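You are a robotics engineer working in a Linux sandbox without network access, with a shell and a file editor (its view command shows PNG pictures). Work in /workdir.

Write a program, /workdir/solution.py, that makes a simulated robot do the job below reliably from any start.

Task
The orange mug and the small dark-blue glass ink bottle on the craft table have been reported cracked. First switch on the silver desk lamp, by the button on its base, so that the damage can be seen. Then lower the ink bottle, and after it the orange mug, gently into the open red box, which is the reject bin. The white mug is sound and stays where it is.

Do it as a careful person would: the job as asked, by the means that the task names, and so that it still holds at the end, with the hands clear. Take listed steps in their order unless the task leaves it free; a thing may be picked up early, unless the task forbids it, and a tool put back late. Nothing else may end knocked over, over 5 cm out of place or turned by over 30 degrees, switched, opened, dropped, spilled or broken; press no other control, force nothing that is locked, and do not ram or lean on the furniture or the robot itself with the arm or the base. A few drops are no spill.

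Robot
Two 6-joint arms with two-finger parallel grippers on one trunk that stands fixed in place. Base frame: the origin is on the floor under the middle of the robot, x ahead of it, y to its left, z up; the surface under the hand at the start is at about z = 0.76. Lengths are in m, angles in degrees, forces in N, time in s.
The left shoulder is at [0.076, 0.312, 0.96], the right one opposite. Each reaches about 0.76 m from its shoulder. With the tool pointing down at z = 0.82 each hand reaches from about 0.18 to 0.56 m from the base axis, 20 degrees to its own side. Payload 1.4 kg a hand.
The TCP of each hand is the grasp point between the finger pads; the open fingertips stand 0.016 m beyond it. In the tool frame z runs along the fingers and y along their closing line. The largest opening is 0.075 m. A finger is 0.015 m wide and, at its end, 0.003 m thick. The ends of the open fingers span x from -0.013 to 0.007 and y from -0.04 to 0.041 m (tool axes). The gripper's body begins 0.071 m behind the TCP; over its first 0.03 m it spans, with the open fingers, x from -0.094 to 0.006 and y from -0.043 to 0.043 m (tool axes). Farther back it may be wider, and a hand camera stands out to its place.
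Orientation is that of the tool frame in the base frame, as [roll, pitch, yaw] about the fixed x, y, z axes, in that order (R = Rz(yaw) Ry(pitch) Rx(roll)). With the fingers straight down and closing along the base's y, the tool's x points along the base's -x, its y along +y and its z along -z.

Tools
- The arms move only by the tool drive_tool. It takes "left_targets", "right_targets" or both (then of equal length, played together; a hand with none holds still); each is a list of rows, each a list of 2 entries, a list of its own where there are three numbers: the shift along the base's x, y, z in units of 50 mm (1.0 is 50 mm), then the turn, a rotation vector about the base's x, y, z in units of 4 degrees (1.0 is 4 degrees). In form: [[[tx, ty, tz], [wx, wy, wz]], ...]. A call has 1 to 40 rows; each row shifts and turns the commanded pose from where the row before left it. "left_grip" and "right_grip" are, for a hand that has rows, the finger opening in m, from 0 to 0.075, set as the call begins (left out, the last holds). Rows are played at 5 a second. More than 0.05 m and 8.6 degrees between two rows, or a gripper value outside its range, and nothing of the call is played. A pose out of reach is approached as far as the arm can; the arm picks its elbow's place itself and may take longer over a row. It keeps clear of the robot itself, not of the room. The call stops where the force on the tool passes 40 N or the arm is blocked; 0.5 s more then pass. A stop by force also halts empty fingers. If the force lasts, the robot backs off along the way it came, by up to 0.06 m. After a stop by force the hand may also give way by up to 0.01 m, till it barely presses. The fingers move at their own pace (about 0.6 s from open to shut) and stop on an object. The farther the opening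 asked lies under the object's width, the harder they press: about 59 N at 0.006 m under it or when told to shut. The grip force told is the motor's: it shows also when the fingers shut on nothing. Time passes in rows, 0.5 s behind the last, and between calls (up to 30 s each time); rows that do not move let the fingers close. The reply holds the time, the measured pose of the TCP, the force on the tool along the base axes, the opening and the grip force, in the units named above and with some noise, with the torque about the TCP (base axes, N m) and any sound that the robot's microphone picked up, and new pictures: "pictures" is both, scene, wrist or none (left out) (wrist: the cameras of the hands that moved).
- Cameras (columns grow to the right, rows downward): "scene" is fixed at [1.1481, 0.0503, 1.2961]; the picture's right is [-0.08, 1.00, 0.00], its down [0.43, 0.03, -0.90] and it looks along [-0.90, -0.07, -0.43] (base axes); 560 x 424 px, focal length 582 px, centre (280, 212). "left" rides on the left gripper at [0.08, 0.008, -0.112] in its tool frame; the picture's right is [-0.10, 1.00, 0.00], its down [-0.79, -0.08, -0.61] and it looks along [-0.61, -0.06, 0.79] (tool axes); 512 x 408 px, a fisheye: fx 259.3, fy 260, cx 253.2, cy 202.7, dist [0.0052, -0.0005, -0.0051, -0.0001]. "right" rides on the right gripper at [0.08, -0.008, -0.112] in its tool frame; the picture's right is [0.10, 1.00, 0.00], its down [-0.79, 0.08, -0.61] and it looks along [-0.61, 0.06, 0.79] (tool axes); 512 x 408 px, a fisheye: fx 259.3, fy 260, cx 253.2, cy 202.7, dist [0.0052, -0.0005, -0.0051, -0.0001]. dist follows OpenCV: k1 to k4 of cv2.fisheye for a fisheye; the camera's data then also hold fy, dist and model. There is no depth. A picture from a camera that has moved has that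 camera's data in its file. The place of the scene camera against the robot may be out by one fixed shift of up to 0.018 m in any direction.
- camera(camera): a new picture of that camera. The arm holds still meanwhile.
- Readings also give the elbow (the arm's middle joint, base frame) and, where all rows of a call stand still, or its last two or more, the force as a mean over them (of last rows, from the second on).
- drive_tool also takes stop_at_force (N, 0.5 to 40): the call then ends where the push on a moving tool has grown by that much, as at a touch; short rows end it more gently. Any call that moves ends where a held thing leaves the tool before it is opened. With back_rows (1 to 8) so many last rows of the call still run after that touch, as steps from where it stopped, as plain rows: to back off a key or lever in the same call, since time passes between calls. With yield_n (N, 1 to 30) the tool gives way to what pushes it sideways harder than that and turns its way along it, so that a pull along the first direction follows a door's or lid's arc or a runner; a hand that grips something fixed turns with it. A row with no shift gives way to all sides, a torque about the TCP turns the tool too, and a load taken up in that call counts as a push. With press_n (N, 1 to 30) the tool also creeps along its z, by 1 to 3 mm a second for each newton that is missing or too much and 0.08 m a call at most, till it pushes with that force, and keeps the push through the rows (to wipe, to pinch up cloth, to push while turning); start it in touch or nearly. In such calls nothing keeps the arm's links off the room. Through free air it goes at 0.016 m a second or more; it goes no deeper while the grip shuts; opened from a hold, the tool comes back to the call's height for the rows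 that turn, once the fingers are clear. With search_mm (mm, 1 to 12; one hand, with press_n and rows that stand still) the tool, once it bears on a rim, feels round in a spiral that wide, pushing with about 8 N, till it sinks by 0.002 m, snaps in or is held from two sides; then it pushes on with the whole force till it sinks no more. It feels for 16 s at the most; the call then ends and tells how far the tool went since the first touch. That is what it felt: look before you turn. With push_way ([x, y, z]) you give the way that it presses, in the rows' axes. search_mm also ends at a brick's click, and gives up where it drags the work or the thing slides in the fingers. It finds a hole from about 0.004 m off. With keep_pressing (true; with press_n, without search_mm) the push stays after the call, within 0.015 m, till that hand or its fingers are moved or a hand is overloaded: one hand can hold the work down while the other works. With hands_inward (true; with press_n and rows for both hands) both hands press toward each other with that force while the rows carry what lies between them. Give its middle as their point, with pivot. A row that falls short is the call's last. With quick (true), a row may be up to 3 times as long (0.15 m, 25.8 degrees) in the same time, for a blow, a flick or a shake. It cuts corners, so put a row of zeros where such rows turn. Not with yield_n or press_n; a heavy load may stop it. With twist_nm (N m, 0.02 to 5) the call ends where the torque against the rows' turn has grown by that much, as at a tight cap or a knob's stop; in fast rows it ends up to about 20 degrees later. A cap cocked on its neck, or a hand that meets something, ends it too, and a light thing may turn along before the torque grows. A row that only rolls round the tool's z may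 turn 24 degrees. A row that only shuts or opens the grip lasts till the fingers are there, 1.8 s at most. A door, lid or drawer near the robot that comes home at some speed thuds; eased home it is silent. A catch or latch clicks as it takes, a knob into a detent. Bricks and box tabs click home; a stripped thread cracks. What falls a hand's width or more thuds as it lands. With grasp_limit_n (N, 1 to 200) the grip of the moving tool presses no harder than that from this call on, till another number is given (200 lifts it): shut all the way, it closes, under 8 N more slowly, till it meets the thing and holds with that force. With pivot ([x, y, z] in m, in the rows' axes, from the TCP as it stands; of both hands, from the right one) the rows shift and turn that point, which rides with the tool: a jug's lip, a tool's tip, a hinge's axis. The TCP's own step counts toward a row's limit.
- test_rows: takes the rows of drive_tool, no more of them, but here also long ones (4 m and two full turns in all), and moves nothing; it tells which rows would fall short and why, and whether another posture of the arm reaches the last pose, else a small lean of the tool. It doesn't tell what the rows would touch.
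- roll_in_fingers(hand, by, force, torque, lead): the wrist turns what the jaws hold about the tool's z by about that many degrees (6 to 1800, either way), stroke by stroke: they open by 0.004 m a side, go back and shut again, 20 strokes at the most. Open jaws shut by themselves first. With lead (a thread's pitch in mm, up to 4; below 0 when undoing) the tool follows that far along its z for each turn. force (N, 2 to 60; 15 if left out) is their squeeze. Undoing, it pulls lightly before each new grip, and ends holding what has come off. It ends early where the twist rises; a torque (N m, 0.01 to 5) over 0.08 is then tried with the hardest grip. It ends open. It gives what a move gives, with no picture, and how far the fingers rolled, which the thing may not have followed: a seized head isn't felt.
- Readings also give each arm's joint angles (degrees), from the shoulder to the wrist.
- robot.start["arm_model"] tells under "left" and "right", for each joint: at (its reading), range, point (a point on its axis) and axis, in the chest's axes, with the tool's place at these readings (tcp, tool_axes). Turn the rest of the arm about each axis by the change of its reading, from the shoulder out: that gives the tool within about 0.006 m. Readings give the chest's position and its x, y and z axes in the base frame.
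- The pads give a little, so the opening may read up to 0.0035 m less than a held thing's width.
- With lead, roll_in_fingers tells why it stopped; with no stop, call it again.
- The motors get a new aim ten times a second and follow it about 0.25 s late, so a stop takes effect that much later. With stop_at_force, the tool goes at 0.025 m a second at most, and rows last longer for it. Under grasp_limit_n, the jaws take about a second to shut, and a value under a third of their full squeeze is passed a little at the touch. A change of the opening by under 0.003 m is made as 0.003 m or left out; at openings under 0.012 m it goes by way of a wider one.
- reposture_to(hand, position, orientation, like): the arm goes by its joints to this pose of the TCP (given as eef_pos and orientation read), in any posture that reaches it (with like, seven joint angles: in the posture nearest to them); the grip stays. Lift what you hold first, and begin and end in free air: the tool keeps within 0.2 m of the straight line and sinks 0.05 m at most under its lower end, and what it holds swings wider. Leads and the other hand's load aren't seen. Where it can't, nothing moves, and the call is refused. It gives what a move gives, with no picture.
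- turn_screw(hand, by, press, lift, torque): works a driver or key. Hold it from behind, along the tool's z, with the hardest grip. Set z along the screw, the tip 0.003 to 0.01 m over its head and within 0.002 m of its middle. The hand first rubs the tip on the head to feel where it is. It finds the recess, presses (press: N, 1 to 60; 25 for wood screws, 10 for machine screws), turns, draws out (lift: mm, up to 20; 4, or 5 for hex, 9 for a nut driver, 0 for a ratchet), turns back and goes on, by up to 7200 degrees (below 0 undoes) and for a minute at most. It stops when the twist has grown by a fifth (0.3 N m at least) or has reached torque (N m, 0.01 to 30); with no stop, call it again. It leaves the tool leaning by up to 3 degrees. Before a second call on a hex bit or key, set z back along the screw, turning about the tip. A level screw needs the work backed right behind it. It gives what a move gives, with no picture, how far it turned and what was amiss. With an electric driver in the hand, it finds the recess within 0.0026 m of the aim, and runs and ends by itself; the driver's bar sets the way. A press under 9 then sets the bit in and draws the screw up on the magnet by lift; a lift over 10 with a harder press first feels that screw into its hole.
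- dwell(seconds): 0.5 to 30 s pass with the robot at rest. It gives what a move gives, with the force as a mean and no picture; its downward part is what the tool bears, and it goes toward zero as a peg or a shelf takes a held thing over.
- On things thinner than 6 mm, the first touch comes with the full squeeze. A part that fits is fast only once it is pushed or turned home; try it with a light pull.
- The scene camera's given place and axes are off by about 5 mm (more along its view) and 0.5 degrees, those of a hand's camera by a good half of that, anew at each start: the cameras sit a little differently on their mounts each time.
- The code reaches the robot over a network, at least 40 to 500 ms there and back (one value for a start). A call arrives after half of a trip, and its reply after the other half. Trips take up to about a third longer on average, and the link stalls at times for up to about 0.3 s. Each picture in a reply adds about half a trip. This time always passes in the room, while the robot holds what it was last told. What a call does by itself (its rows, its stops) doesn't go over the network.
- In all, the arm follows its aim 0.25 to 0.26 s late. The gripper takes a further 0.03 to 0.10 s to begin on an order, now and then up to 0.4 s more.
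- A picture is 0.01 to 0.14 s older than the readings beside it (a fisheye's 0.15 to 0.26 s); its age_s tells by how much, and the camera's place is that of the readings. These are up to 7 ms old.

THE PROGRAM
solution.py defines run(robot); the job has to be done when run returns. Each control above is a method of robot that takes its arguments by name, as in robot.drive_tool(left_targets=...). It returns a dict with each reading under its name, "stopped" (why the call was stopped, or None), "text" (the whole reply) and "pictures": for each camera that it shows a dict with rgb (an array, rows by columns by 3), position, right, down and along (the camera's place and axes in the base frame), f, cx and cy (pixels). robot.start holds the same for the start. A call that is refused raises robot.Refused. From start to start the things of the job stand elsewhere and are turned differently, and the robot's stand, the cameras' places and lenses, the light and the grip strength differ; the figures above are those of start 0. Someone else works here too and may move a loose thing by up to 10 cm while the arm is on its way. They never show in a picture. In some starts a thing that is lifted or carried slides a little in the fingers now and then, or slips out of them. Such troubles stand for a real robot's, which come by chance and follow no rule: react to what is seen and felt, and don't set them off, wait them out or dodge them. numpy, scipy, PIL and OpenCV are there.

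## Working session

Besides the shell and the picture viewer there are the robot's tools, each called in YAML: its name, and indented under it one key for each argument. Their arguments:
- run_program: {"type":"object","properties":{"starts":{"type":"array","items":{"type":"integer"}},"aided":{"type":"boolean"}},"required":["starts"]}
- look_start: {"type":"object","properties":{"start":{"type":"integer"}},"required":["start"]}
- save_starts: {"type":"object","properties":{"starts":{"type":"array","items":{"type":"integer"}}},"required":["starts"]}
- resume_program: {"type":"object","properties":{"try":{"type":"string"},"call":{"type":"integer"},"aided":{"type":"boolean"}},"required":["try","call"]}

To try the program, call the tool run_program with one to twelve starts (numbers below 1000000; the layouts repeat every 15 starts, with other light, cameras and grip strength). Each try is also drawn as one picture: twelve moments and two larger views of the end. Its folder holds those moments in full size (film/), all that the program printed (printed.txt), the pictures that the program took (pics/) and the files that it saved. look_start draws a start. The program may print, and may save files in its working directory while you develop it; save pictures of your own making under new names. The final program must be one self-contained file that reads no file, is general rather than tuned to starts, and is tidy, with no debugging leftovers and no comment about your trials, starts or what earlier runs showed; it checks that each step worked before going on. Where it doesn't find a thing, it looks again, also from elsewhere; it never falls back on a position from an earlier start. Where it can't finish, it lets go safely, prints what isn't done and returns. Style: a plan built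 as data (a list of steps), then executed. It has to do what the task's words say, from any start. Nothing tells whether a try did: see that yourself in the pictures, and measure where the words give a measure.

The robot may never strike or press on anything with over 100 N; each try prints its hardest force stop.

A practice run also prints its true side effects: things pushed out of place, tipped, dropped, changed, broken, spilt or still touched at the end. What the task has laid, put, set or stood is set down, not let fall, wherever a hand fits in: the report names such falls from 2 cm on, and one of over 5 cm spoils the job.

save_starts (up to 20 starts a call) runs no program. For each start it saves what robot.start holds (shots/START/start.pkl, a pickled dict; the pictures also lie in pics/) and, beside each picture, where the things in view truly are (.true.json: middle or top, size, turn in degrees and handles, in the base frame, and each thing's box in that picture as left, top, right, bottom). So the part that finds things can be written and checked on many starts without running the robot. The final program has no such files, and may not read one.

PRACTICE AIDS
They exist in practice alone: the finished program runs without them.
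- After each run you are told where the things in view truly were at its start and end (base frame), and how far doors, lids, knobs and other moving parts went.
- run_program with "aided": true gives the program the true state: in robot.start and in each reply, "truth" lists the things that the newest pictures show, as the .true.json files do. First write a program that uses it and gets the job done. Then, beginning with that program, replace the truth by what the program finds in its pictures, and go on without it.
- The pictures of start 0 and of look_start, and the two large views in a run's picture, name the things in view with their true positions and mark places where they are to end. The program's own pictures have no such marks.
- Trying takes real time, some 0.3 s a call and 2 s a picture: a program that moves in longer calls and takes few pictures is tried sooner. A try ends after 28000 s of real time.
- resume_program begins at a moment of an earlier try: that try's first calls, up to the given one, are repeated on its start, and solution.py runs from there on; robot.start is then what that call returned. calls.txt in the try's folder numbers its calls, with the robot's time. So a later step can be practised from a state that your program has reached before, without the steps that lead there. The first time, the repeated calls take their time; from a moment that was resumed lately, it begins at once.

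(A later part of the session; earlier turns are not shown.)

View /workdir/runs/032_start335/film.png

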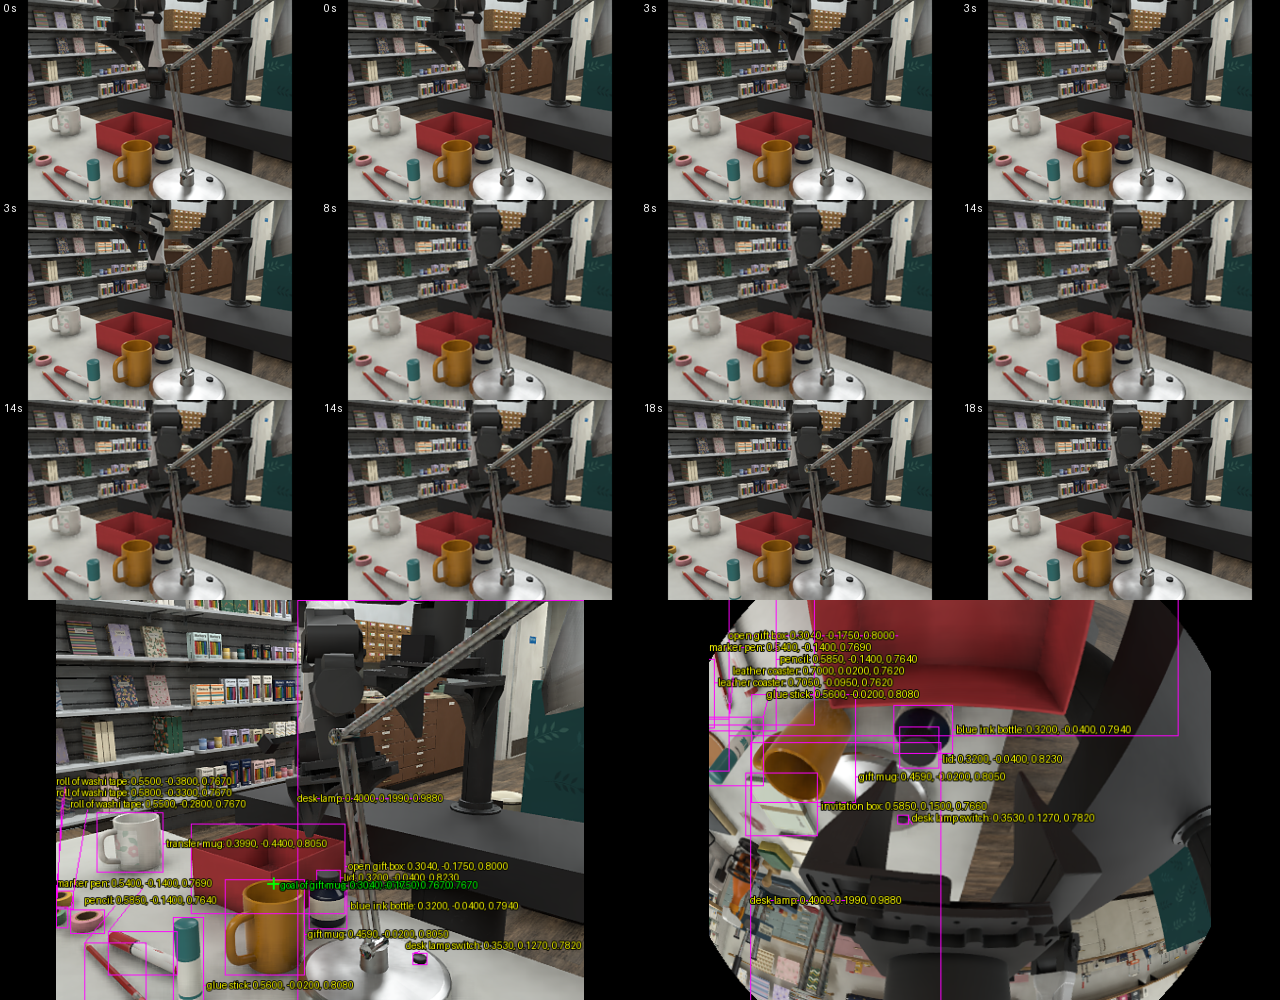

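```bash
cd /workdir && wc -l src/*.py && cat src/a_geometry.py src/c_arm.py
```

```text
  151 src/a_geometry.py
  216 src/b_view.py
  207 src/c_arm.py
  306 src/d_scene.py
  193 src/e_plan.py
  379 src/f_job.py
   27 src/x_exp.py
   80 src/y_sabotage.py
   71 src/z_debug.py
 1630 total
"""Switch the desk lamp on, then lower the ink bottle and the orange mug into the red box.

The left hand presses the lamp's button and the right hand carries. Things are found by fitting
their shapes to the hand cameras' pictures; the same fit tells how far each hand truly is from its
readings. Poses are chosen for reach and clearance, and each step is checked before the next.
Lengths are in metres, angles in radians.
"""
from collections import namedtuple
from copy import deepcopy

import cv2
import numpy as np
from scipy.ndimage import gaussian_filter1d, map_coordinates
from scipy.spatial.transform import Rotation

DEG = np.pi / 180
UP = np.array([0.0, 0.0, 1.0])
TABLE = 0.76
OPEN = 0.075

BOX_HALF, BOX_HEIGHT, BOX_WALL = 0.085, 0.08, 0.004
MUG_RADIUS, MUG_HEIGHT = 0.035, 0.09
BOTTLE_RADIUS, BOTTLE_HEIGHT = 0.0255, 0.07
BUTTON = np.array([0.056, 0.0, 0.025])  # middle of its top; the lamp's x points to the button
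FINGERTIP = np.array([0.004, 0.0, 0.016])  # the corner that leads when the tool leans


class Trouble(Exception):
    """A step cannot be carried on as begun."""


# ---------------------------------------------------------------- geometry

class Pose(namedtuple("Pose", "axes origin")):
    """A rigid pose, or an array of them."""

    def __matmul__(self, other):
        return Pose(self.axes @ other.axes, self.point(other.origin))

    def point(self, local):
        return (self.axes @ np.asarray(local, float)[..., None])[..., 0] + self.origin

    def points(self, local):
        return local @ np.swapaxes(self.axes, -1, -2) + self.origin[..., None, :]

    def inverse(self):
        back = np.swapaxes(self.axes, -1, -2)
        return Pose(back, -(back @ self.origin[..., None])[..., 0])

    def shifted(self, shift):
        return Pose(self.axes, self.origin + shift)

    def moved(self, step):
        """Turned about its origin by step[:3] and shifted by step[3:]."""
        return Pose(turn(step[:3]) @ self.axes, self.origin + step[3:])

    def step_to(self, other):
        angle = Rotation.from_matrix(other.axes @ self.axes.T).as_rotvec()
        return np.r_[angle, other.origin - self.origin]

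    def pick(self, index):
        return Pose(self.axes[index], self.origin[index])


def stack(poses):
    return Pose(*map(np.array, zip(*poses)))


def extent(step):
    """The length of a step, with its turn counted a third of a metre out."""
    return max(np.linalg.norm(step[3:]), np.linalg.norm(step[:3]) / 3)


def turn(vector):
    return Rotation.from_rotvec(vector).as_matrix()


def yawed(angle):
    return turn(np.multiply.outer(angle, UP))


def unit(vectors):
    return vectors / (np.linalg.norm(vectors, axis=-1, keepdims=True) + 1e-12)


def wrapped(angle):
    return (angle + np.pi) % (2 * np.pi) - np.pi


def bearing(vector):
    return np.arctan2(vector[..., 1], vector[..., 0])


def tool_axes(heading, lean):
    """Fingers down, leaning toward the heading, with a level closing line."""
    return yawed(heading) @ turn(np.multiply.outer(lean, [0, -1, 0])) @ np.diag([-1.0, 1.0, -1.0])


def heading_of(tool):
    return bearing(np.cross(tool.axes[..., 1], UP))


def grid(*ranges):
    return np.stack(np.meshgrid(*ranges, indexing="ij"), -1).reshape(-1, len(ranges))


def lathe(*rings, sides=32):
    """Points on level circles, each given as (radius, height)."""
    a = np.arange(sides) * 2 * np.pi / sides
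    return np.vstack([np.c_[r * np.cos(a), r * np.sin(a), np.full(sides, z)] for r, z in rings])


def rod(start, end, radius):
    ball = radius * lathe((0.5, -0.87), (0.87, -0.5), (1, 0), (0.87, 0.5), (0.5, 0.87), sides=12)
    return np.vstack([ball + start, ball + end])


def finger(side, gap, levels, across=2):
    """Points round a finger's cross-sections at the given tool z."""
    far = np.interp(levels, [-0.055, -0.04, -0.02, 0.016], [-0.096, -0.064, -0.04, -0.008])
    thick = np.interp(levels, [-0.06, -0.03, 0.0, 0.016], [0.027, 0.015, 0.0055, 0.0023])
    face = gap / 2 + 0.0005
    return np.vstack([grid(np.linspace(x, 0.0068, across), [side * face, side * (face + t)], [z])
                      for x, t, z in zip(far, thick, levels)])


# Each thing is a stack of convex parts, lowest first, with the colour class that marks them.
SHAPES = {
    "box": [("red", grid([-BOX_HALF, BOX_HALF], [-BOX_HALF, BOX_HALF], [0, BOX_HEIGHT]))],
    "mug": [("orange", lathe((0.0305, 0), (0.0333, 0.003), (MUG_RADIUS, 0.089), (0.034, MUG_HEIGHT)))],
    "bottle": [("dark", lathe((0.023, 0), (BOTTLE_RADIUS, 0.002), (BOTTLE_RADIUS, 0.008))),
               (None, lathe((BOTTLE_RADIUS, 0.008), (BOTTLE_RADIUS, 0.04))),
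               ("dark", lathe((BOTTLE_RADIUS, 0.04), (BOTTLE_RADIUS, 0.042), (0.0135, 0.055))),
               ("dark", lathe((0.0155, 0.055), (0.0155, BOTTLE_HEIGHT)))],
    "lamp": [("metal", lathe((0.0775, 0.018), sides=64)),
             ("spot", lathe((0.0075, -0.0065), (0.0075, 0)) + BUTTON),
             (None, lathe((0.017, 0.025), (0.02, 0.07)))],
}
HANDLE = np.array([[0.035, 0, 0.025], [0.0575, 0, 0.025], [0.067, 0, 0.036],
                   [0.067, 0, 0.064], [0.0575, 0, 0.075], [0.035, 0, 0.075]])
COVERS = dict(SHAPES, mug=SHAPES["mug"] + [(None, rod(a, b, 0.0055)) for a, b in zip(HANDLE, HANDLE[1:])])
HEIGHTS = {"box": BOX_HEIGHT, "mug": MUG_HEIGHT, "bottle": BOTTLE_HEIGHT, "lamp": 0.04}
LYING_RADII = {"mug": 0.034, "bottle": BOTTLE_RADIUS}


def posture(name, side):
    """A thing's pose over the spot below it. It stands (side 0), or it lies along the spot's x with
    any handle so many sixteenths of a turn from straight down, to the left or (below 0) the right."""
    if not side:
        return Pose(np.eye(3), np.zeros(3))
    return Pose(turn([0, 90 * DEG, 0]) @ yawed(side * np.pi / 8), np.array([-HEIGHTS[name] / 2, 0, LYING_RADII[name]]))


# ---------------------------------------------------------------- one arm

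OUT_OF_REACH = "hand out of reach"
EMPTY_GAP = {"bottle": 0.02, "mug": 0.002}  # under its thinnest part


class Arm:
    """An arm's readings, kinematics and motions. Poses given to it are true poses: `error` is
    the step from the read pose of the tool to the true one."""

    FRICTION = np.array([0.25, 0.55, 0.55, 0.4, 0.42, 0.3]) * DEG  # how far joints trail their aim
    STIFFNESS = np.array([80, 80, 80, 10, 10, 10])  # N m to the radian
    STRAIGHTEST_ELBOW = 24 * DEG

    def __init__(self, robot, side):
        self.robot, self.side = robot, side
        start = robot.start
        model = start["arm_model"][side]
        chest = Pose(np.array(start["chest axes"], float).T, np.array(start["chest position"], float))
        self.live = [k for k, (low, high) in enumerate(model["range"]) if high > low]
        self.rest = np.array(model["at"])[self.live] * DEG
        self.limits = np.array(model["range"])[self.live].T * DEG
        self.limits[0, 2] = self.STRAIGHTEST_ELBOW
        self.pivots = chest.points(np.array(model["point"])[self.live])
        self.hinges = unit(np.array(model["axis"])[self.live] @ chest.axes.T)
        tool = Rotation.from_matrix(np.array(model["tool_axes"]).T).as_matrix()
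        self.rest_tool = chest @ Pose(tool, np.array(model["tcp"]))
        self.error = np.zeros(6)
        self.held, self.hold = None, None  # the thing in the fingers and its pose in the tool's frame
        self.least_gap = self.least_squeeze = 0.0  # under these, the load has slid
        self.sag = self.bare_sag = np.zeros(6)  # how far joints rest from their aim, friction apart
        self.sag_gain = 0.5
        self.clicks = 0
        self.read(start)
        self.command = self.reading
        self.stated_mount = self.mount = self.reading.inverse() @ camera_pose(start["pictures"][side])

    def read(self, reply):
        angles = Rotation.from_euler("xyz", reply[self.side + "_orientation"], degrees=True)
        self.reading = Pose(angles.as_matrix(), np.array(reply[self.side + "_eef_pos"], float))
        self.joints = np.array(reply[self.side + "_joint angles"])[self.live] * DEG
        self.gap, self.squeeze = reply[self.side + "_finger_gap"], reply[self.side + "_grasp_force"]

    def listen(self, reply):
        self.clicks += sum(line.count("click") for line in reply["text"].splitlines() if line.startswith("heard"))

    @property
    def pose(self):
        return self.reading.moved(self.error)

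    def outward(self, point):
        """The heading from the shoulder to a point."""
        return bearing(point - self.pivots[0])

    def way_out(self, pose):
        """Straight up with a load, else the steepest way up in the plane between the fingers."""
        closing = pose.axes[..., 1]
        return UP if self.held else unit(UP - closing[..., 2:] * closing)

    def forward(self, joints):
        """The tool's pose and the joints' points and axes."""
        chain = Pose(np.eye(3), np.zeros(3))
        points, axes = [], []
        for k, (pivot, hinge) in enumerate(zip(self.pivots, self.hinges)):
            swing = turn(np.multiply.outer(joints[..., k] - self.rest[k], hinge))
            chain = chain @ Pose(swing, pivot - swing @ pivot)
            points.append(chain.point(pivot))
            axes.append(chain.axes @ hinge)
        return chain @ self.rest_tool, np.stack(points, -2), np.stack(axes, -2)

    def solve(self, goal, rounds=16):
        """Joint angles for poses as read, and by how much they miss."""
        joints = np.broadcast_to(self.joints, goal.origin.shape[:-1] + (6,))
        for _ in range(rounds):
            tool, points, axes = self.forward(joints)
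            twist = 0.5 * np.cross(tool.axes, goal.axes, axis=-2).sum(axis=-1)
            miss = np.concatenate([0.2 * twist, goal.origin - tool.origin], -1)
            slopes = np.concatenate([0.2 * axes, np.cross(axes, tool.origin[..., None, :] - points)], -1)
            normal = slopes @ np.swapaxes(slopes, -1, -2) + 1e-4 * np.eye(6)
            change = np.linalg.solve(normal, slopes @ miss[..., None])[..., 0]
            change /= np.maximum(1, np.abs(change).max(axis=-1, keepdims=True) / 0.5)
            joints = np.clip(joints + change, *self.limits)
        return joints, np.linalg.norm(miss, axis=-1)

    def drive(self, aims, grip=None, pause=2, **options):
        """Play a list of commanded poses, then pause for some rows. Gives the reason for a stop."""
        aims = [self.command] + aims + (aims[-1:] or [self.command]) * pause
        if grip is not None:
            options[self.side + "_grip"] = float(np.clip(grip, 0, OPEN))
        for first in range(0, len(aims) - 1, 40):
            part = aims[first:first + 41]
            steps = [a.step_to(b) for a, b in zip(part, part[1:])]
            rows = [[(s[3:] / 0.05).tolist(), (s[:3] / (4 * DEG)).tolist()] for s in steps]
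            reply = self.robot.drive_tool(**{self.side + "_targets": rows}, **options)
            self.read(reply)
            self.listen(reply)
            stop = reply["stopped"] or (OUT_OF_REACH if OUT_OF_REACH in reply["text"] else None)
            self.command = self.reading if stop else part[-1]
            slack = self.gap < self.least_gap or self.squeeze < self.least_squeeze
            if self.held and (slack or "left the tool" in (stop or "")):
                self.report_slip()
            if stop:
                return stop
        return None

    def report_slip(self):
        """The load has moved in the fingers: let them close up, and tell whether they still have it."""
        name, self.held = self.held, None
        for _ in range(8):
            gap = self.gap
            self.drive([], pause=3)
            if self.gap < EMPTY_GAP[name] or (abs(self.gap - gap) < 0.001 and self.squeeze >= self.least_squeeze):
                break
        if self.gap >= EMPTY_GAP[name]:
            self.held, self.least_gap = name, self.gap_floor()
            raise Trouble(f"the {name} slid in the fingers")
        self.unload()
        raise Trouble(f"the {name} slipped out of the fingers")

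    @staticmethod
    def line(start, end, pace):
        """Poses from start to end that ease in and out; pace is the mean length of a row."""
        step = start.step_to(end)
        count = int(extent(step) / pace) + 1
        return [start.moved(step * (1 - np.cos(np.pi * (k + 1) / count)) / 2) for k in range(count)]

    def led(self, pose, joints, lead):
        """The aim that lies beyond a pose by these joint angles."""
        return pose.moved(self.forward(joints)[0].step_to(self.forward(joints + lead)[0]))

    def move(self, goal, pace=0.01, **options):
        """Go straight to a pose, with each joint's aim leading by its friction and its sag."""
        aim = goal.moved(-self.error)
        step = self.reading.step_to(aim)
        step *= min(1, 0.03 / (extent(step) + 1e-9))
        marks = [self.reading, self.reading.moved(step), aim.moved(-step), aim, self.command]
        now, early, late, wanted, pulled = self.solve(stack(marks))[0]
        ways = [np.sign(change) * (np.abs(change) > 0.1 * DEG) for change in (early - now, wanted - late)]
        slack = np.clip(pulled - now - self.sag, -self.FRICTION, self.FRICTION)
        first, last = (self.sag + np.where(way, way * self.FRICTION, slack) for way in ways)
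        start, end = self.led(self.reading, now, first), self.led(aim, wanted, last)
        stop = self.drive(self.line(self.command, start, 0.015) + self.line(start, end, pace), **options)
        reached = self.solve(self.reading)[0]
        if not stop and extent(self.reading.step_to(aim)) > 0.03:  # at a joint's end rows fall short untold
            self.command = self.led(self.reading, reached, self.sag)
        elif not stop:
            self.sag = self.sag + np.where(ways[1], self.sag_gain * np.clip(wanted - reached, -3 * DEG, 3 * DEG), 0)
            self.sag_gain = max(0.25, self.sag_gain * 0.65)
        return stop

    def settle(self, goal, within):
        """Move to a pose and take out what is left over, unless something is in the way."""
        for attempt in range(3):
            if self.distance(goal) < within or (attempt and self.distance(goal) > 0.02):
                break
            stop = self.move(goal)
            if stop:
                return stop
        return None

    def push(self, point, force):
        """Bear straight down with a point of the tool, by bending each joint's spring for its
        share of the force. Gives how far the point sank."""
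        joints = self.solve(self.reading)[0]
        tool, pivots, hinges = self.forward(joints)
        torques = np.cross(hinges, tool.point(point) - pivots) @ -UP * force
        lead = self.sag + torques / self.STIFFNESS + np.tanh(torques / 0.1) * self.FRICTION
        height = self.reading.point(point)[2]
        self.drive(self.line(self.command, self.led(self.reading, joints, lead), 0.008))
        return height - self.reading.point(point)[2]

    def gap_floor(self):
        """A solid thing keeps its width in the fingers, while a pinched wall may settle."""
        return self.gap - 0.002 if self.gap > 0.025 else EMPTY_GAP["mug"]

    def load(self, name, hold):
        self.held, self.hold = name, hold
        self.least_gap, self.least_squeeze = self.gap_floor(), 4 if self.squeeze > 10 else 0
        self.bare_sag, self.sag_gain = self.sag, 0.9

    def unload(self):
        self.held, self.sag = None, self.bare_sag

    def grip(self, gap, **options):
        self.drive([], grip=gap, pause=6, **options)

    def distance(self, goal):
        return np.linalg.norm(goal.origin - self.pose.origin)

    def view(self):
        """A new picture, and the tool's read pose that goes with it."""
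        reply = self.robot.camera(camera=self.side)
        self.listen(reply)
        picture = reply["pictures"][self.side]
        return View(picture, self.mount.inverse(), self.gap), camera_pose(picture) @ self.stated_mount.inverse()

    def calibrate_mount(self):
        """Find where the camera truly sits, from the open fingertips in its picture."""
        view, _ = self.view()
        tips = [("dark", finger(side, self.gap, [0.016, 0.0])) for side in (-1, 1)]
        tool = self.stated_mount.inverse()
        fit = view.fit(np.zeros(3), np.eye(3) * 0.003 ** 2, tool.shifted, tips, np.zeros(view.size, bool), [8, 5, 3, 2])
        if fit.met > 0.45:
            self.mount = tool.shifted(fit.state).inverse()
        return fit.met > 0.45
```

```bash
cd /workdir && cat src/e_plan.py
```

```text
# ---------------------------------------------------------------- choosing poses

# The ways to take a thing that stands or lies, best first. The pads close on a point that is `along`
# the thing's x, `aside` of it along the closing line, and at a height. Headings count from the thing's
# x if it lies, else from the way the arm reaches. `gaps` bound the opening of a good hold, and
# `rolls` are turns of the whole grip about the thing's axis. A lying thing is taken lightly by its top.
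Grip = namedtuple("Grip", "opening along aside height headings leans hover gaps squeeze rolls", defaults=[[0]])
ROUND, STEEP, SLANTED = np.arange(-60, 70, 10) * DEG, np.arange(10, 42, 4) * DEG, np.arange(20, 58, 4) * DEG
ENDWISE, ROLLS = [0, np.pi], np.arange(-30, 31, 6) * DEG
GRIPS = {
    ("bottle", False): [Grip(OPEN, 0, 0, 0.026, ROUND, STEEP, 0.06, (0.044, 0.057), 20),
                        Grip(0.063, 0, 0, 0.026, ROUND * 2, STEEP, 0.06, (0.044, 0.057), 20)],
    ("bottle", True): [Grip(0.046, 0.031, 0, 0.0255, ENDWISE, STEEP, 0.05, (0.026, 0.036), 3, ROLLS)],
    ("mug", False): [Grip(0.038, 0, 0.029, 0.069, ROUND, SLANTED, 0.045, (0.002, 0.022), 60)],
    ("mug", True): [Grip(OPEN, 0.027, 0, 0.034, ENDWISE, np.union1d(STEEP, SLANTED), 0.055, (0.06, 0.073), 6, ROLLS)],
}
PAD = np.array([-0.004, 0.0, 0.008])

# The lamp above its base as (start, end, radius), with y the way that its arm points.
LAMP_TURN = -147.4 * DEG
LAMP_RODS = [([0, 0, 0.03], [0, -0.048, 0.285], 0.018), ([0, -0.02, 0.07], [0, -0.04, 0.17], 0.008),
             ([0, -0.048, 0.285], [0, 0.17, 0.425], 0.018), ([0, 0.185, 0.43], [0, 0.2, 0.39], 0.035),
             ([0, 0.222, 0.345], [0, 0.215, 0.36], 0.07)]
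STAND_MIDDLE, STAND_HALF = np.array([0.0, 0.0, 0.84]), np.array([0.163, 0.435, 0.031])


def to_rod(points, start, end, radius):
    axis = np.subtract(end, start)
    share = np.clip((points - start) @ axis / (axis @ axis), 0, 1)
    return np.linalg.norm(points - start - share[..., None] * axis, axis=-1) - radius


def to_solid(*outsides):
    """Distance to a solid, from the distances beyond each of its pairs of faces."""
    outsides = np.stack(outsides)
    return np.linalg.norm(np.maximum(outsides, 0), axis=0) + np.minimum(outsides.max(axis=0), 0)


def to_thing(name, points):
    """Distance to a thing from points in its frame. "handle" is the mug's handle alone."""
    x, y, z = np.moveaxis(points, -1, 0)
    if name == "box":
        wall = to_solid(np.abs(x) - BOX_HALF, np.abs(y) - BOX_HALF) + BOX_WALL / 2
        return to_solid(np.abs(wall) - BOX_WALL / 2, z - BOX_HEIGHT)
    if name == "bottle":
        return np.minimum(to_solid(np.hypot(x, y) - BOTTLE_RADIUS, z - 0.05),
                          to_solid(np.hypot(x, y) - 0.016, z - BOTTLE_HEIGHT))
    if name == "lamp":
        points = points @ yawed(LAMP_TURN)
        return np.min([to_rod(points, *r) for r in LAMP_RODS], axis=0)
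    if name == "lamp base":
        return to_solid(np.hypot(x, y) - 0.085, z - 0.025)
    handle = to_solid(np.abs(x - 0.054) - 0.02, np.abs(y) - 0.006, z - 0.081)
    return handle if name == "handle" else np.minimum(handle, to_solid(np.hypot(x, y) - MUG_RADIUS, z - MUG_HEIGHT))


def balls(points, radius):
    return np.c_[points, np.full(len(points), radius)]


def hand_balls(gap):
    """The hand as balls (x, y, z, radius) in the tool's frame."""
    fingers = [finger(side, gap, [0.016, 0.004, -0.008, -0.02, -0.032, -0.044, -0.056, -0.07], 4) for side in (-1, 1)]
    return np.vstack([balls(np.vstack(fingers), 0.0),
                      balls(grid([-0.08, -0.044, -0.008], [-0.05, -0.025, 0, 0.025, 0.05], [-0.085]), 0.016),
                      balls(grid([-0.044], [0], [-0.115, -0.15, -0.18]), 0.034),
                      balls(grid([-0.08, -0.112], [0], [-0.166]), 0.035),
                      balls(grid([0.0, 0.025, 0.05, 0.07], [0], [-0.13]), 0.014),
                      balls(grid([0.093], [-0.008, 0.008], [-0.128]), 0.02)])


def load_balls(name):
    """A carried thing as balls in its own frame."""
    if name == "bottle":
        return balls(lathe((BOTTLE_RADIUS, 0), (BOTTLE_RADIUS, 0.04), (0.0155, BOTTLE_HEIGHT), sides=16), 0.0)
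    return np.vstack([balls(lathe(*[(MUG_RADIUS, z) for z in (0, 0.04, 0.07, MUG_HEIGHT)], sides=20), 0.0),
                      balls(HANDLE, 0.006)])


def clearance(scene, arm, poses, gap, at=None):
    """For tool poses, the least room round the hand, its load and the forearm, and the least
    room of a joint to its limits (a millimetre to the degree). at names the thing being worked on."""
    aims = Pose(turn(-arm.error[:3]) @ poses.axes, poses.origin - arm.error[3:])
    joints, miss = arm.solve(aims)
    slack = np.minimum(joints - arm.limits[0], arm.limits[1] - joints).min(axis=-1) / DEG * 0.001 - 3 * miss
    hand = hand_balls(gap)
    if arm.held:
        load = load_balls(arm.held)
        hand = np.vstack([hand, np.c_[arm.hold.points(load[:, :3]), load[:, 3]]])
    links = arm.forward(joints)[1]
    forearm = [links[:, 3] + share * (links[:, 2] - links[:, 3]) for share in (0, 0.2, 0.4, 0.6)]
    points = np.concatenate([poses.points(hand[:, :3]), np.stack(forearm, 1)], axis=1)
    room = np.minimum(to_solid(*np.moveaxis(np.abs(points - STAND_MIDDLE) - STAND_HALF, -1, 0)),
                      points[..., 2] - TABLE + 0.03)
    for name in scene.known - {arm.held}:
        local = scene.pose(name).inverse().points(points)
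        solids = {"lamp": ["lamp", "lamp base"]}.get(name, [name])
        if name == at:
            solids = {"lamp": ["lamp"], "mug": ["handle"]}.get(name, [])
        for solid in solids:
            room = np.minimum(room, to_thing(solid, local))
    return (room - np.r_[hand[:, 3], [0.042] * 4]).min(axis=-1), slack


def best_pose(scene, arm, poses, gap, rise, merit, at=None, enough=0.02):
    """The pose with the most room, there and on the way down to it, plus merit; and its room."""
    def worth(room, slack):
        return np.minimum(room, enough) + 8 * np.minimum(room - 0.003, 0) + 0.5 * np.minimum(slack, 0.025)

    room, slack = clearance(scene, arm, poses, gap, at)
    short = np.argsort(-worth(room, slack) - merit)[:150]
    poses, room, slack, merit = poses.pick(short), room[short], slack[short], merit[short]
    room_above, slack_above = clearance(scene, arm, poses.shifted(rise * arm.way_out(poses)), gap, at)
    room = np.min([room, room_above, 10 * slack + 0.002], axis=0)
    away = np.array([np.linalg.norm(arm.pose.step_to(Pose(*pose)) * [0.1, 0.1, 0.1, 1, 1, 0]) for pose in zip(*poses)])
    best = np.argmax(worth(room, np.minimum(slack, slack_above + 0.01)) + merit - 0.004 * np.tanh(away / 0.015))
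    return poses.pick(best), room[best]


def choose_press(scene, arm):
    button = scene.pose("lamp").point(BUTTON)
    turns, leans = grid(np.arange(-70, 80, 10) * DEG, np.arange(20, 45, 5) * DEG).T
    axes = tool_axes(np.round(arm.outward(button), 1) + turns, leans)
    merit = -0.01 * np.abs(turns) - 0.02 * leans
    return best_pose(scene, arm, Pose(axes, button - axes @ FINGERTIP), 0.0, 0.04, merit, "lamp", 0.035)


def choose_grasp(scene, arm, name, grip):
    middle = scene.spot(name).point([grip.along, 0, grip.height])
    outward = np.round(arm.outward(middle), 1)
    headings, leans, asides, rolls = grid(grip.headings, grip.leans, np.unique([-grip.aside, grip.aside]), grip.rolls).T
    headings = headings + (scene.place(name)[2] if scene.lies(name) else outward)
    ahead = 0.03 * (leans - 21 * DEG) * (asides != 0)  # centres a slanted finger inside the mug
    axes = tool_axes(headings, leans)
    poses = Pose(axes, Pose(yawed(headings), middle).point(np.c_[ahead, asides, 0 * ahead]) - axes @ PAD)
    poses = scene.pose(name) @ Pose(yawed(rolls), np.zeros(3)) @ scene.pose(name).inverse() @ poses
    merit = -0.006 * np.abs(wrapped(headings - outward)) - 0.015 * leans - 0.06 * np.abs(rolls)
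    return best_pose(scene, arm, poses, grip.opening, grip.hover, merit, name)


def choose_grip(scene, arm, name):
    """The first way to take a thing that leaves the hand room, else the one with the most; and its room."""
    grips = GRIPS[name, scene.lies(name)]
    rooms = [choose_grasp(scene, arm, name, grip)[1] for grip in grips]
    best = np.argmax(np.minimum(rooms, 0.004))
    return grips[best], rooms[best]


def choose_spot(scene, arm):
    """Where to stand the load in the box; the bottle leaves as much room as it can for the mug."""
    box = scene.pose("box")
    spots = np.arange(-0.042, 0.043, 0.007)
    options = grid(spots, spots, np.arange(-180, 180, 10) * DEG)
    turns = wrapped(scene.place("box")[2] + options[:, 2] - arm.outward(box.origin))
    options, turns = options[np.abs(turns) < 75 * DEG], turns[np.abs(turns) < 75 * DEG]
    tool = arm.hold.inverse()
    yaws = arm.outward(box.origin) + turns - heading_of(tool)
    loads = Pose(yawed(yaws), box.points(np.c_[options[:, :2], np.full(len(options), BOX_WALL)]))
    merit, enough = -0.002 * np.abs(turns), 0.016
    if arm.held == "bottle":
        mug_spots = loads.inverse().points(box.points(grid([-0.03, 0.03], [-0.03, 0.03], [0.03])))
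        merit, enough = merit + 0.25 * to_thing("bottle", mug_spots).max(axis=1), 0.012
    return best_pose(scene, arm, loads @ tool, release_gap(arm), 0.04, merit, enough=enough)


def release_gap(arm):
    return min(OPEN, arm.gap + (0.012 if arm.held == "bottle" else 0.016))


def choose_route(scene, arm, goal, at=None):
    """Waypoints to a pose: straight if there is room, else by way of higher or nearer places."""
    start = arm.pose
    step = start.step_to(goal)
    back = -yawed(arm.outward(start.origin + step[3:] / 2))[:, 0]
    routes = [[goal]]
    for share, turned, up, near in grid([0, 0.5, 1], [0, 0.5, 1], [-0.06, 0, 0.05, 0.1], [0, 0.05, 0.1]):
        via = start.moved(np.r_[step[:3] * turned, step[3:] * share + up * UP + near * back])
        if via.origin[2] > min(start.origin[2], goal.origin[2]) - 0.001:
            routes.append([via, goal])

    def judge(route):
        legs = list(zip([start] + route, route))
        poses = [a.moved(a.step_to(b) * share) for a, b in legs for share in np.linspace(0, 1, 9)]
        room, slack = clearance(scene, arm, stack(poses), arm.gap, at)
        wanted = np.minimum(0.025, np.linspace(room[0], room[-1], len(room)))
        lack = np.max(wanted - room) + np.max(np.minimum(0.003, min(slack[0], slack[-1])) - slack).clip(0)
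        return max(lack, 0), sum(np.linalg.norm(b.origin - a.origin) for a, b in legs)

    if judge(routes[0])[0] < 0.004:
        return routes[0]
    return min(routes, key=lambda route: np.dot(judge(route), [1, 0.03]))
```

```bash
cd /workdir && cat src/f_job.py
```

```text
# ---------------------------------------------------------------- the steps

# Places to look from: position, heading and lean.
LOOKOUTS = {
    "left": [((0.27, 0.25, 0.97), -15, 36), ((0.26, 0.33, 0.97), -30, 36), ((0.27, 0.19, 1.0), 0, 32)],
    "right": [((0.23, -0.19, 1.05), 5, 14), ((0.33, -0.08, 1.03), 15, 25), ((0.26, -0.07, 1.05), 30, 15),
              ((0.38, -0.24, 1.03), 35, 28), ((0.33, -0.26, 1.04), -10, 20), ((0.42, -0.12, 1.04), 15, 22)],
}
BOX_LOOKOUTS = [(0, 0.05), (40, 0.03), (-40, 0.03), (0, 0.1)]  # turn, and distance short of the middle
ABOVE_THINGS = TABLE + 0.15
CARRY_HEIGHT = BOX_HEIGHT + 0.03
LONGEST_SLIDE = 0.05  # of a load that is still in the fingers
FIRM = 20  # newtons


class Job:
    def __init__(self, robot):
        self.left, self.right = Arm(robot, "left"), Arm(robot, "right")
        self.scene = Scene()
        self.taken_from = self.dark_glow = None
        self.lowered = set()
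        self.least_room = -0.003  # the hand may brush past a thing where there is no other way

    def travel(self, arm, goal, at=None, **options):
        for pose in choose_route(self.scene, arm, goal, at):
            stop = arm.move(pose, 0.018 if arm.held else 0.028, **options)
            if stop and stop != OUT_OF_REACH:
                raise Trouble(f"the {arm.side} hand was stopped on its way: {stop}")

    def rise(self, arm, height=ABOVE_THINGS):
        """Straight up clear of the things, and toward the shoulder where the reach is short."""
        for _ in range(4):
            left = height - arm.pose.origin[2]
            if left < 0.012:
                return
            up, back = arm.way_out(arm.pose), -yawed(arm.outward(arm.pose.origin))[:, 0]
            shifts = min(left, 0.05) * up + np.outer(np.arange(0, 0.06, 0.005), back)
            poses = Pose(np.repeat(arm.pose.axes[None], len(shifts), 0), arm.pose.origin + shifts)
            slack = clearance(self.scene, arm, poses, arm.gap)[1]
            straight = np.argmax(slack > min(0.008, slack.max() - 0.001))
            if straight == 0 and left > 0.05:
                top = arm.pose.shifted(left * up)
                if clearance(self.scene, arm, Pose(top.axes[None], top.origin[None]), arm.gap)[1][0] > 0.008:
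                    arm.move(top)
                    continue
            arm.move(poses.pick(straight))

    def descend(self, arm, goal, stride=0.032):
        """Go down to a pose in short strides, so that anything in the way is met softly."""
        start = arm.pose
        step = start.step_to(goal)
        count = int(abs(step[5]) / stride) + 1
        for k in range(count):
            stage = start.moved(step * (k + 1) / count)
            if arm.move(stage) or arm.pose.origin[2] > stage.origin[2] + 0.011:
                raise Trouble(f"something is in the way of the {arm.side} hand")

    def lookouts(self, arm):
        return [Pose(tool_axes(heading * DEG, lean * DEG), np.array(position))
                for position, heading, lean in LOOKOUTS[arm.side]]

    def box_lookouts(self):
        middle = self.scene.spot("box").origin
        heading = self.right.outward(middle)
        return [Pose(tool_axes(heading + turned * DEG, 14 * DEG), middle + 0.22 * UP - back * yawed(heading)[:, 0])
                for turned, back in BOX_LOOKOUTS]

    def look_from(self, arm, pose):
        self.rise(arm)
        self.travel(arm, pose, grip=None if arm.held else OPEN)
        return self.scene.look(arm)

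    def seek(self, names):
        """Look from one place after another until these things have been seen."""
        for arm, missing in ((self.right, set(names) - {"lamp"}), (self.left, set(names) & {"lamp"})):
            poses = self.lookouts(arm)
            if arm is self.right and "box" in self.scene.known:
                poses[2:2] = self.box_lookouts()
            for pose in poses:
                if missing:
                    missing -= self.look_from(arm, pose)
            if missing:
                raise Trouble("cannot find the " + " or the ".join(sorted(missing)))

    def survey(self):
        uncalibrated = [arm for arm in (self.left, self.right) if not arm.calibrate_mount()]
        seen = set()
        for arm, number in ((self.right, 0), (self.right, 1), (self.left, 0)):
            seen |= self.look_from(arm, self.lookouts(arm)[number])
            if arm in uncalibrated and arm.calibrate_mount():
                uncalibrated.remove(arm)
        self.seek(set(SHAPES) - seen)

    def home_in(self, arm, name, choose, stages, gap):
        """Come near the pose that choose() gives, through stages of (up, back, tolerance), looking
        and choosing anew at each, and beginning again if the thing has moved."""
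        (goal, room), stage = choose(), 0
        for _ in range(len(stages) + 6):
            if room < -0.02:
                raise Trouble(f"the hand cannot get at the {name}")
            up, back, tolerance = stages[stage]
            offset = up * arm.way_out(goal) - back * yawed(arm.outward(goal.origin))[:, 0]
            if arm.distance(goal.shifted(offset)) > 0.08 or stage == 0:
                self.travel(arm, goal.shifted(offset), grip=gap)
            elif arm.settle(goal.shifted(offset), 0.004):
                self.rise(arm)
                stage = 0
                continue
            if name not in self.scene.look(arm) | self.scene.out_of_sight:
                raise Trouble(f"the {name} is not where it was")
            old, (goal, room) = goal, choose()
            change = np.linalg.norm(old.step_to(goal) * [0.05, 0.05, 0.05, 1, 1, 1])
            if change > 0.025 and stage:
                self.rise(arm, goal.origin[2] + stages[0][0])
                goal, room, stage = old, 0, 0
            elif change < tolerance:
                stage += 1
                if stage == len(stages):
                    if room < self.least_room:
                        self.least_room -= 0.003
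                        raise Trouble(f"there is no room for the hand at the {name}")
                    return goal
        raise Trouble(f"the hand does not come to rest over the {name}")

    def lamp_glow(self):
        """How much warmer the table is toward the lamp's head than beside its foot, taken in strips
        so that the fringe of a glaring pool counts; and whether there is such a glare."""
        arm = self.left
        view, reading = arm.view()
        lamp = self.scene.pose("lamp") @ Pose(yawed(LAMP_TURN), np.zeros(3))
        spots = grid(np.arange(-0.18, 0.18, 0.005), np.arange(-0.0975, 0.16, 0.005), [0])
        pixels = view.project(((reading.moved(arm.error) @ arm.mount).inverse() @ lamp).points(spots))
        red, blue = (sample(view.rgb[..., c], pixels) + 1 for c in (0, 2))
        bare = sample((~view.blind).astype(np.float32), pixels) > 0.99
        bare &= (np.linalg.norm(spots, axis=1) > 0.1) & (lamp.points(spots)[:, 0] < lamp.origin[0] + 0.02)

        def colour(low, high):
            strip = bare & (low < spots[:, 1]) & (spots[:, 1] < high)
            if np.count_nonzero(strip) < 8:
                return None
            strip &= blue >= np.median(blue[strip])
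            return np.median(np.log(red / blue)[strip]), np.median(blue[strip])

        plain = colour(-0.1, -0.04)
        pool = [colour(low, low + 0.02) for low in np.arange(0, 0.15, 0.02)]
        pool = [strip for strip in pool if plain and strip and strip[1] > 0.7 * plain[1]]
        if len(pool) < 3:
            raise Trouble("cannot see the table by the lamp")
        warmth, brightness = np.max(pool, axis=0)
        return warmth - plain[0], brightness > 250

    def lamp_is_lit(self):
        """Each click turns the lamp on or off, so after an odd number less light will do as proof."""
        glow, glare = self.lamp_glow()
        if self.dark_glow is None:
            self.dark_glow = glow if self.left.clicks == 0 else 0.0
        print("      glow", round(glow, 3), glare, self.left.clicks)
        if self.left.clicks % 2:
            return glare or glow > self.dark_glow + 0.025
        return glow > self.dark_glow + 0.07

    def press(self, goal, hardest):
        """Set the fingertip on the button and push harder until it clicks."""
        arm = self.left
        clicks = arm.clicks
        arm.settle(goal.shifted(0.008 * UP), 0.003)
        sag = arm.sag
        arm.move(goal, 0.004)
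        arm.sag = sag
        for force in (2, 2, 4, 8, 13, 19, 26, 34):
            astray = np.linalg.norm((arm.pose.point(FINGERTIP) - goal.point(FINGERTIP))[:2]) > 0.012
            if arm.clicks > clicks or force > hardest or astray:
                break
            arm.push(FINGERTIP, force)
        arm.push(FINGERTIP, 0)

    def switch_on_lamp(self):
        arm, scene = self.left, self.scene
        self.rise(arm)
        for hardest in (13, 26, 34):
            goal = self.home_in(arm, "lamp", lambda: choose_press(scene, arm),
                                [(0.12, 0.1, 0.025), (0.06, 0.02, 0.01), (0.025, 0.0, 0.003)], 0.0)
            if self.lamp_is_lit():
                return
            over = arm.pose
            self.press(goal, hardest)
            arm.move(over)
            if self.lamp_is_lit():
                return
        raise Trouble("the lamp stays dark")

    def park_left(self):
        arm = self.left
        self.rise(arm)
        position = arm.pivots[0] * [1, 1, 0] + [0.2, 0.1, 0.98]
        self.travel(arm, Pose(tool_axes(15 * DEG, 20 * DEG), position))

    def take(self, name):
        arm, scene = self.right, self.scene
        if name in scene.may_lie:  # a near look tells which way up it is
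            goal = choose_grasp(scene, arm, name, choose_grip(scene, arm, name)[0])[0]
            self.look_from(arm, goal.shifted(0.1 * arm.way_out(goal) - 0.04 * yawed(arm.outward(goal.origin))[:, 0]))
            scene.may_lie.discard(name)
        grip = choose_grip(scene, arm, name)[0]
        stages = [(grip.hover + 0.045, 0.04, 0.025), (grip.hover, 0.0, 0.005)]
        goal = self.home_in(arm, name, lambda: choose_grasp(scene, arm, name, grip), stages, grip.opening)
        relative = scene.spot(name).origin - goal.origin
        self.descend(arm, goal, np.clip(2 * (grip.opening - grip.gaps[1]), 0.014, 0.032))
        for _ in range(4):
            arm.settle(goal, 0.004)
            scene.look(arm)  # from so low it may be hidden; then the fingers' gap will tell
            goal = Pose(goal.axes, scene.spot(name).origin - relative)
            off = goal.origin - arm.pose.origin
            if np.linalg.norm(off) < 0.005:
                break
            if np.linalg.norm(off[:2]) > 0.012:
                raise Trouble(f"the {name} has moved")
        else:
            raise Trouble(f"the fingers do not get round the {name}")
        arm.grip(0.0, grasp_limit_n=grip.squeeze)
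        if not grip.gaps[0] < arm.gap < grip.gaps[1]:
            arm.grip(grip.opening)
            raise Trouble(f"the fingers did not close on the {name}")
        self.taken_from = arm.pose
        arm.load(name, arm.pose.inverse() @ scene.pose(name))
        scene.known.discard(name)
        scene.loosen(arm.side, [0.5 * DEG] * 3 + [0.003] * 3)

    def swing_upright(self):
        """Lift a lying thing by its top, so that it swings upright in the light grip; then hold it fast."""
        arm = self.right
        way = np.sign(np.cross((arm.pose @ arm.hold).axes[:, 2], UP) @ arm.pose.axes[:, 1])
        arm.hold = Pose(turn([0, way * 90 * DEG, 0]), PAD) @ arm.hold.shifted(-PAD)
        for height in np.linspace(self.foot_height(), 0.025, 4)[1:]:
            self.lift(height)
        arm.drive([], pause=15)
        arm.grip(0.0, grasp_limit_n=FIRM)

    def pick_up(self):
        """Lift the load in stages and feel how it sits. If it slides off its seat, put it back."""
        arm = self.right
        try:
            if self.scene.lies(arm.held):
                self.swing_upright()
            for height in (0.02, 0.04, 0.06):
                self.rise(arm, self.taken_from.origin[2] + height)
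            self.lift()
        except Trouble:
            if arm.held:
                self.set_down(LONGEST_SLIDE)
            raise
        self.scene.look(arm)

    def foot_height(self):
        """How far the load's lowest point is above the table."""
        arm = self.right
        return (arm.pose @ arm.hold).points(load_balls(arm.held)[:, :3])[:, 2].min() - TABLE

    def lift(self, height=CARRY_HEIGHT):
        self.rise(self.right, self.right.pose.origin[2] - self.foot_height() + height)

    def set_down(self, level):
        """Lower the load to this height and on until it is felt to rest, then let go and rise."""
        arm = self.right
        middle = arm.hold.point(UP * HEIGHTS[arm.held] / 2)
        if self.foot_height() > level:
            arm.move(arm.pose.shifted((level - self.foot_height()) * UP), 0.004)
        laden, arm.sag = arm.sag, arm.bare_sag
        for _ in range(12):
            if arm.push(middle, 2.5) < 0.003:
                break
        if self.foot_height() > level + 0.012:
            arm.sag = laden
            raise Trouble(f"something is in the way of the {arm.held}")
        arm.push(middle, 0)
        self.scene.put(arm.held, arm.pose @ arm.hold, 0.01)
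        gap = release_gap(arm)
        arm.unload()
        arm.grip(gap)
        self.rise(arm)

    def lower_into_box(self):
        arm, scene = self.right, self.scene
        stages = [(BOX_HEIGHT + 0.04, 0.03, 0.025), (BOX_HEIGHT + 0.015, 0.0, 0.005)]
        goal = self.home_in(arm, "box", lambda: choose_spot(scene, arm), stages, None)
        box = scene.pose("box")
        self.descend(arm, goal.shifted(0.018 * UP))
        arm.settle(goal.shifted(0.018 * UP), 0.005)
        if "box" in scene.look(arm, follow=False) and np.linalg.norm(scene.pose("box").origin - box.origin) > 0.012:
            raise Trouble("the box has moved")
        self.set_down(BOX_WALL)

    def inspect_box(self, names):
        """Look into the box from above until these things have been seen in it."""
        missing = set(names)
        for number in range(len(BOX_LOOKOUTS)):
            if missing:
                missing -= set(filter(self.scene.in_box, self.look_from(self.right, self.box_lookouts()[number])))
        if missing:
            raise Trouble("not seen in the box: the " + " and the ".join(sorted(missing)))

    def put_in_box(self, name):
        arm, scene = self.right, self.scene
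        if not scene.in_box(name):
            self.lowered.discard(name)
        if name not in self.lowered:
            if scene.in_box(name) and choose_grip(scene, arm, name)[1] < self.least_room:
                print(f"The {name} has fallen into the box where the fingers cannot get at it.")
            else:
                if not arm.held:
                    self.take(name)
                    self.pick_up()
                self.lower_into_box()
            self.lowered.add(name)
        self.inspect_box(self.lowered)

    def clear_hands(self):
        self.rise(self.left)
        self.rise(self.right)
        self.travel(self.right, self.lookouts(self.right)[0])

    def recover(self, names, anew):
        """After trouble: get clear and look at the things again. They may have fallen over."""
        arm, scene = self.right, self.scene
        if anew:
            self.let_go()
        scene.may_lie |= (set(names) | self.lowered) & set(LYING_RADII)
        self.rise(self.left)
        seen = set()
        if arm.held:
            self.lift()
            seen = scene.look(arm) | {arm.held}
            self.lift()
        self.seek(set(names) - seen)

    def let_go(self):
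        """Set the load down where it was taken from."""
        arm = self.right
        if arm.held:
            self.lift()
            self.travel(arm, Pose(self.taken_from.axes, np.r_[self.taken_from.origin[:2], arm.pose.origin[2]]))
            arm.move(arm.pose.shifted((0.02 - self.foot_height()) * UP))
            self.set_down(0.0)


Step = namedtuple("Step", "task action arguments needs")
PLAN = [
    Step("find the things on the table", Job.survey, (), ()),
    Step("switch on the desk lamp", Job.switch_on_lamp, (), ("lamp",)),
    Step("take the left hand clear", Job.park_left, (), ()),
    Step("lower the ink bottle into the red box", Job.put_in_box, ("bottle",), ("bottle", "box")),
    Step("lower the orange mug into the red box", Job.put_in_box, ("mug",), ("mug", "box")),
    Step("take the right hand clear", Job.clear_hands, (), ()),
]
TRIES = 12


def run(robot):
    job = Job(robot)
    for number, step in enumerate(PLAN):
        for attempt in range(TRIES):
            try:
                if attempt:
                    job.recover(step.needs, anew=attempt % 4 == 0)
                step.action(job, *step.arguments)
                print("Done:", step.task)
                break
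            except (Trouble, robot.Refused) as trouble:
                print(f"Trouble ({step.task}): {trouble}")
        else:
            print("Not done:", "; ".join(s.task for s in PLAN[number:]))
            for action in (job.let_go, job.clear_hands):
                try:
                    action()
                except (Trouble, robot.Refused) as trouble:
                    print(f"Trouble (giving up): {trouble}")
            return
```

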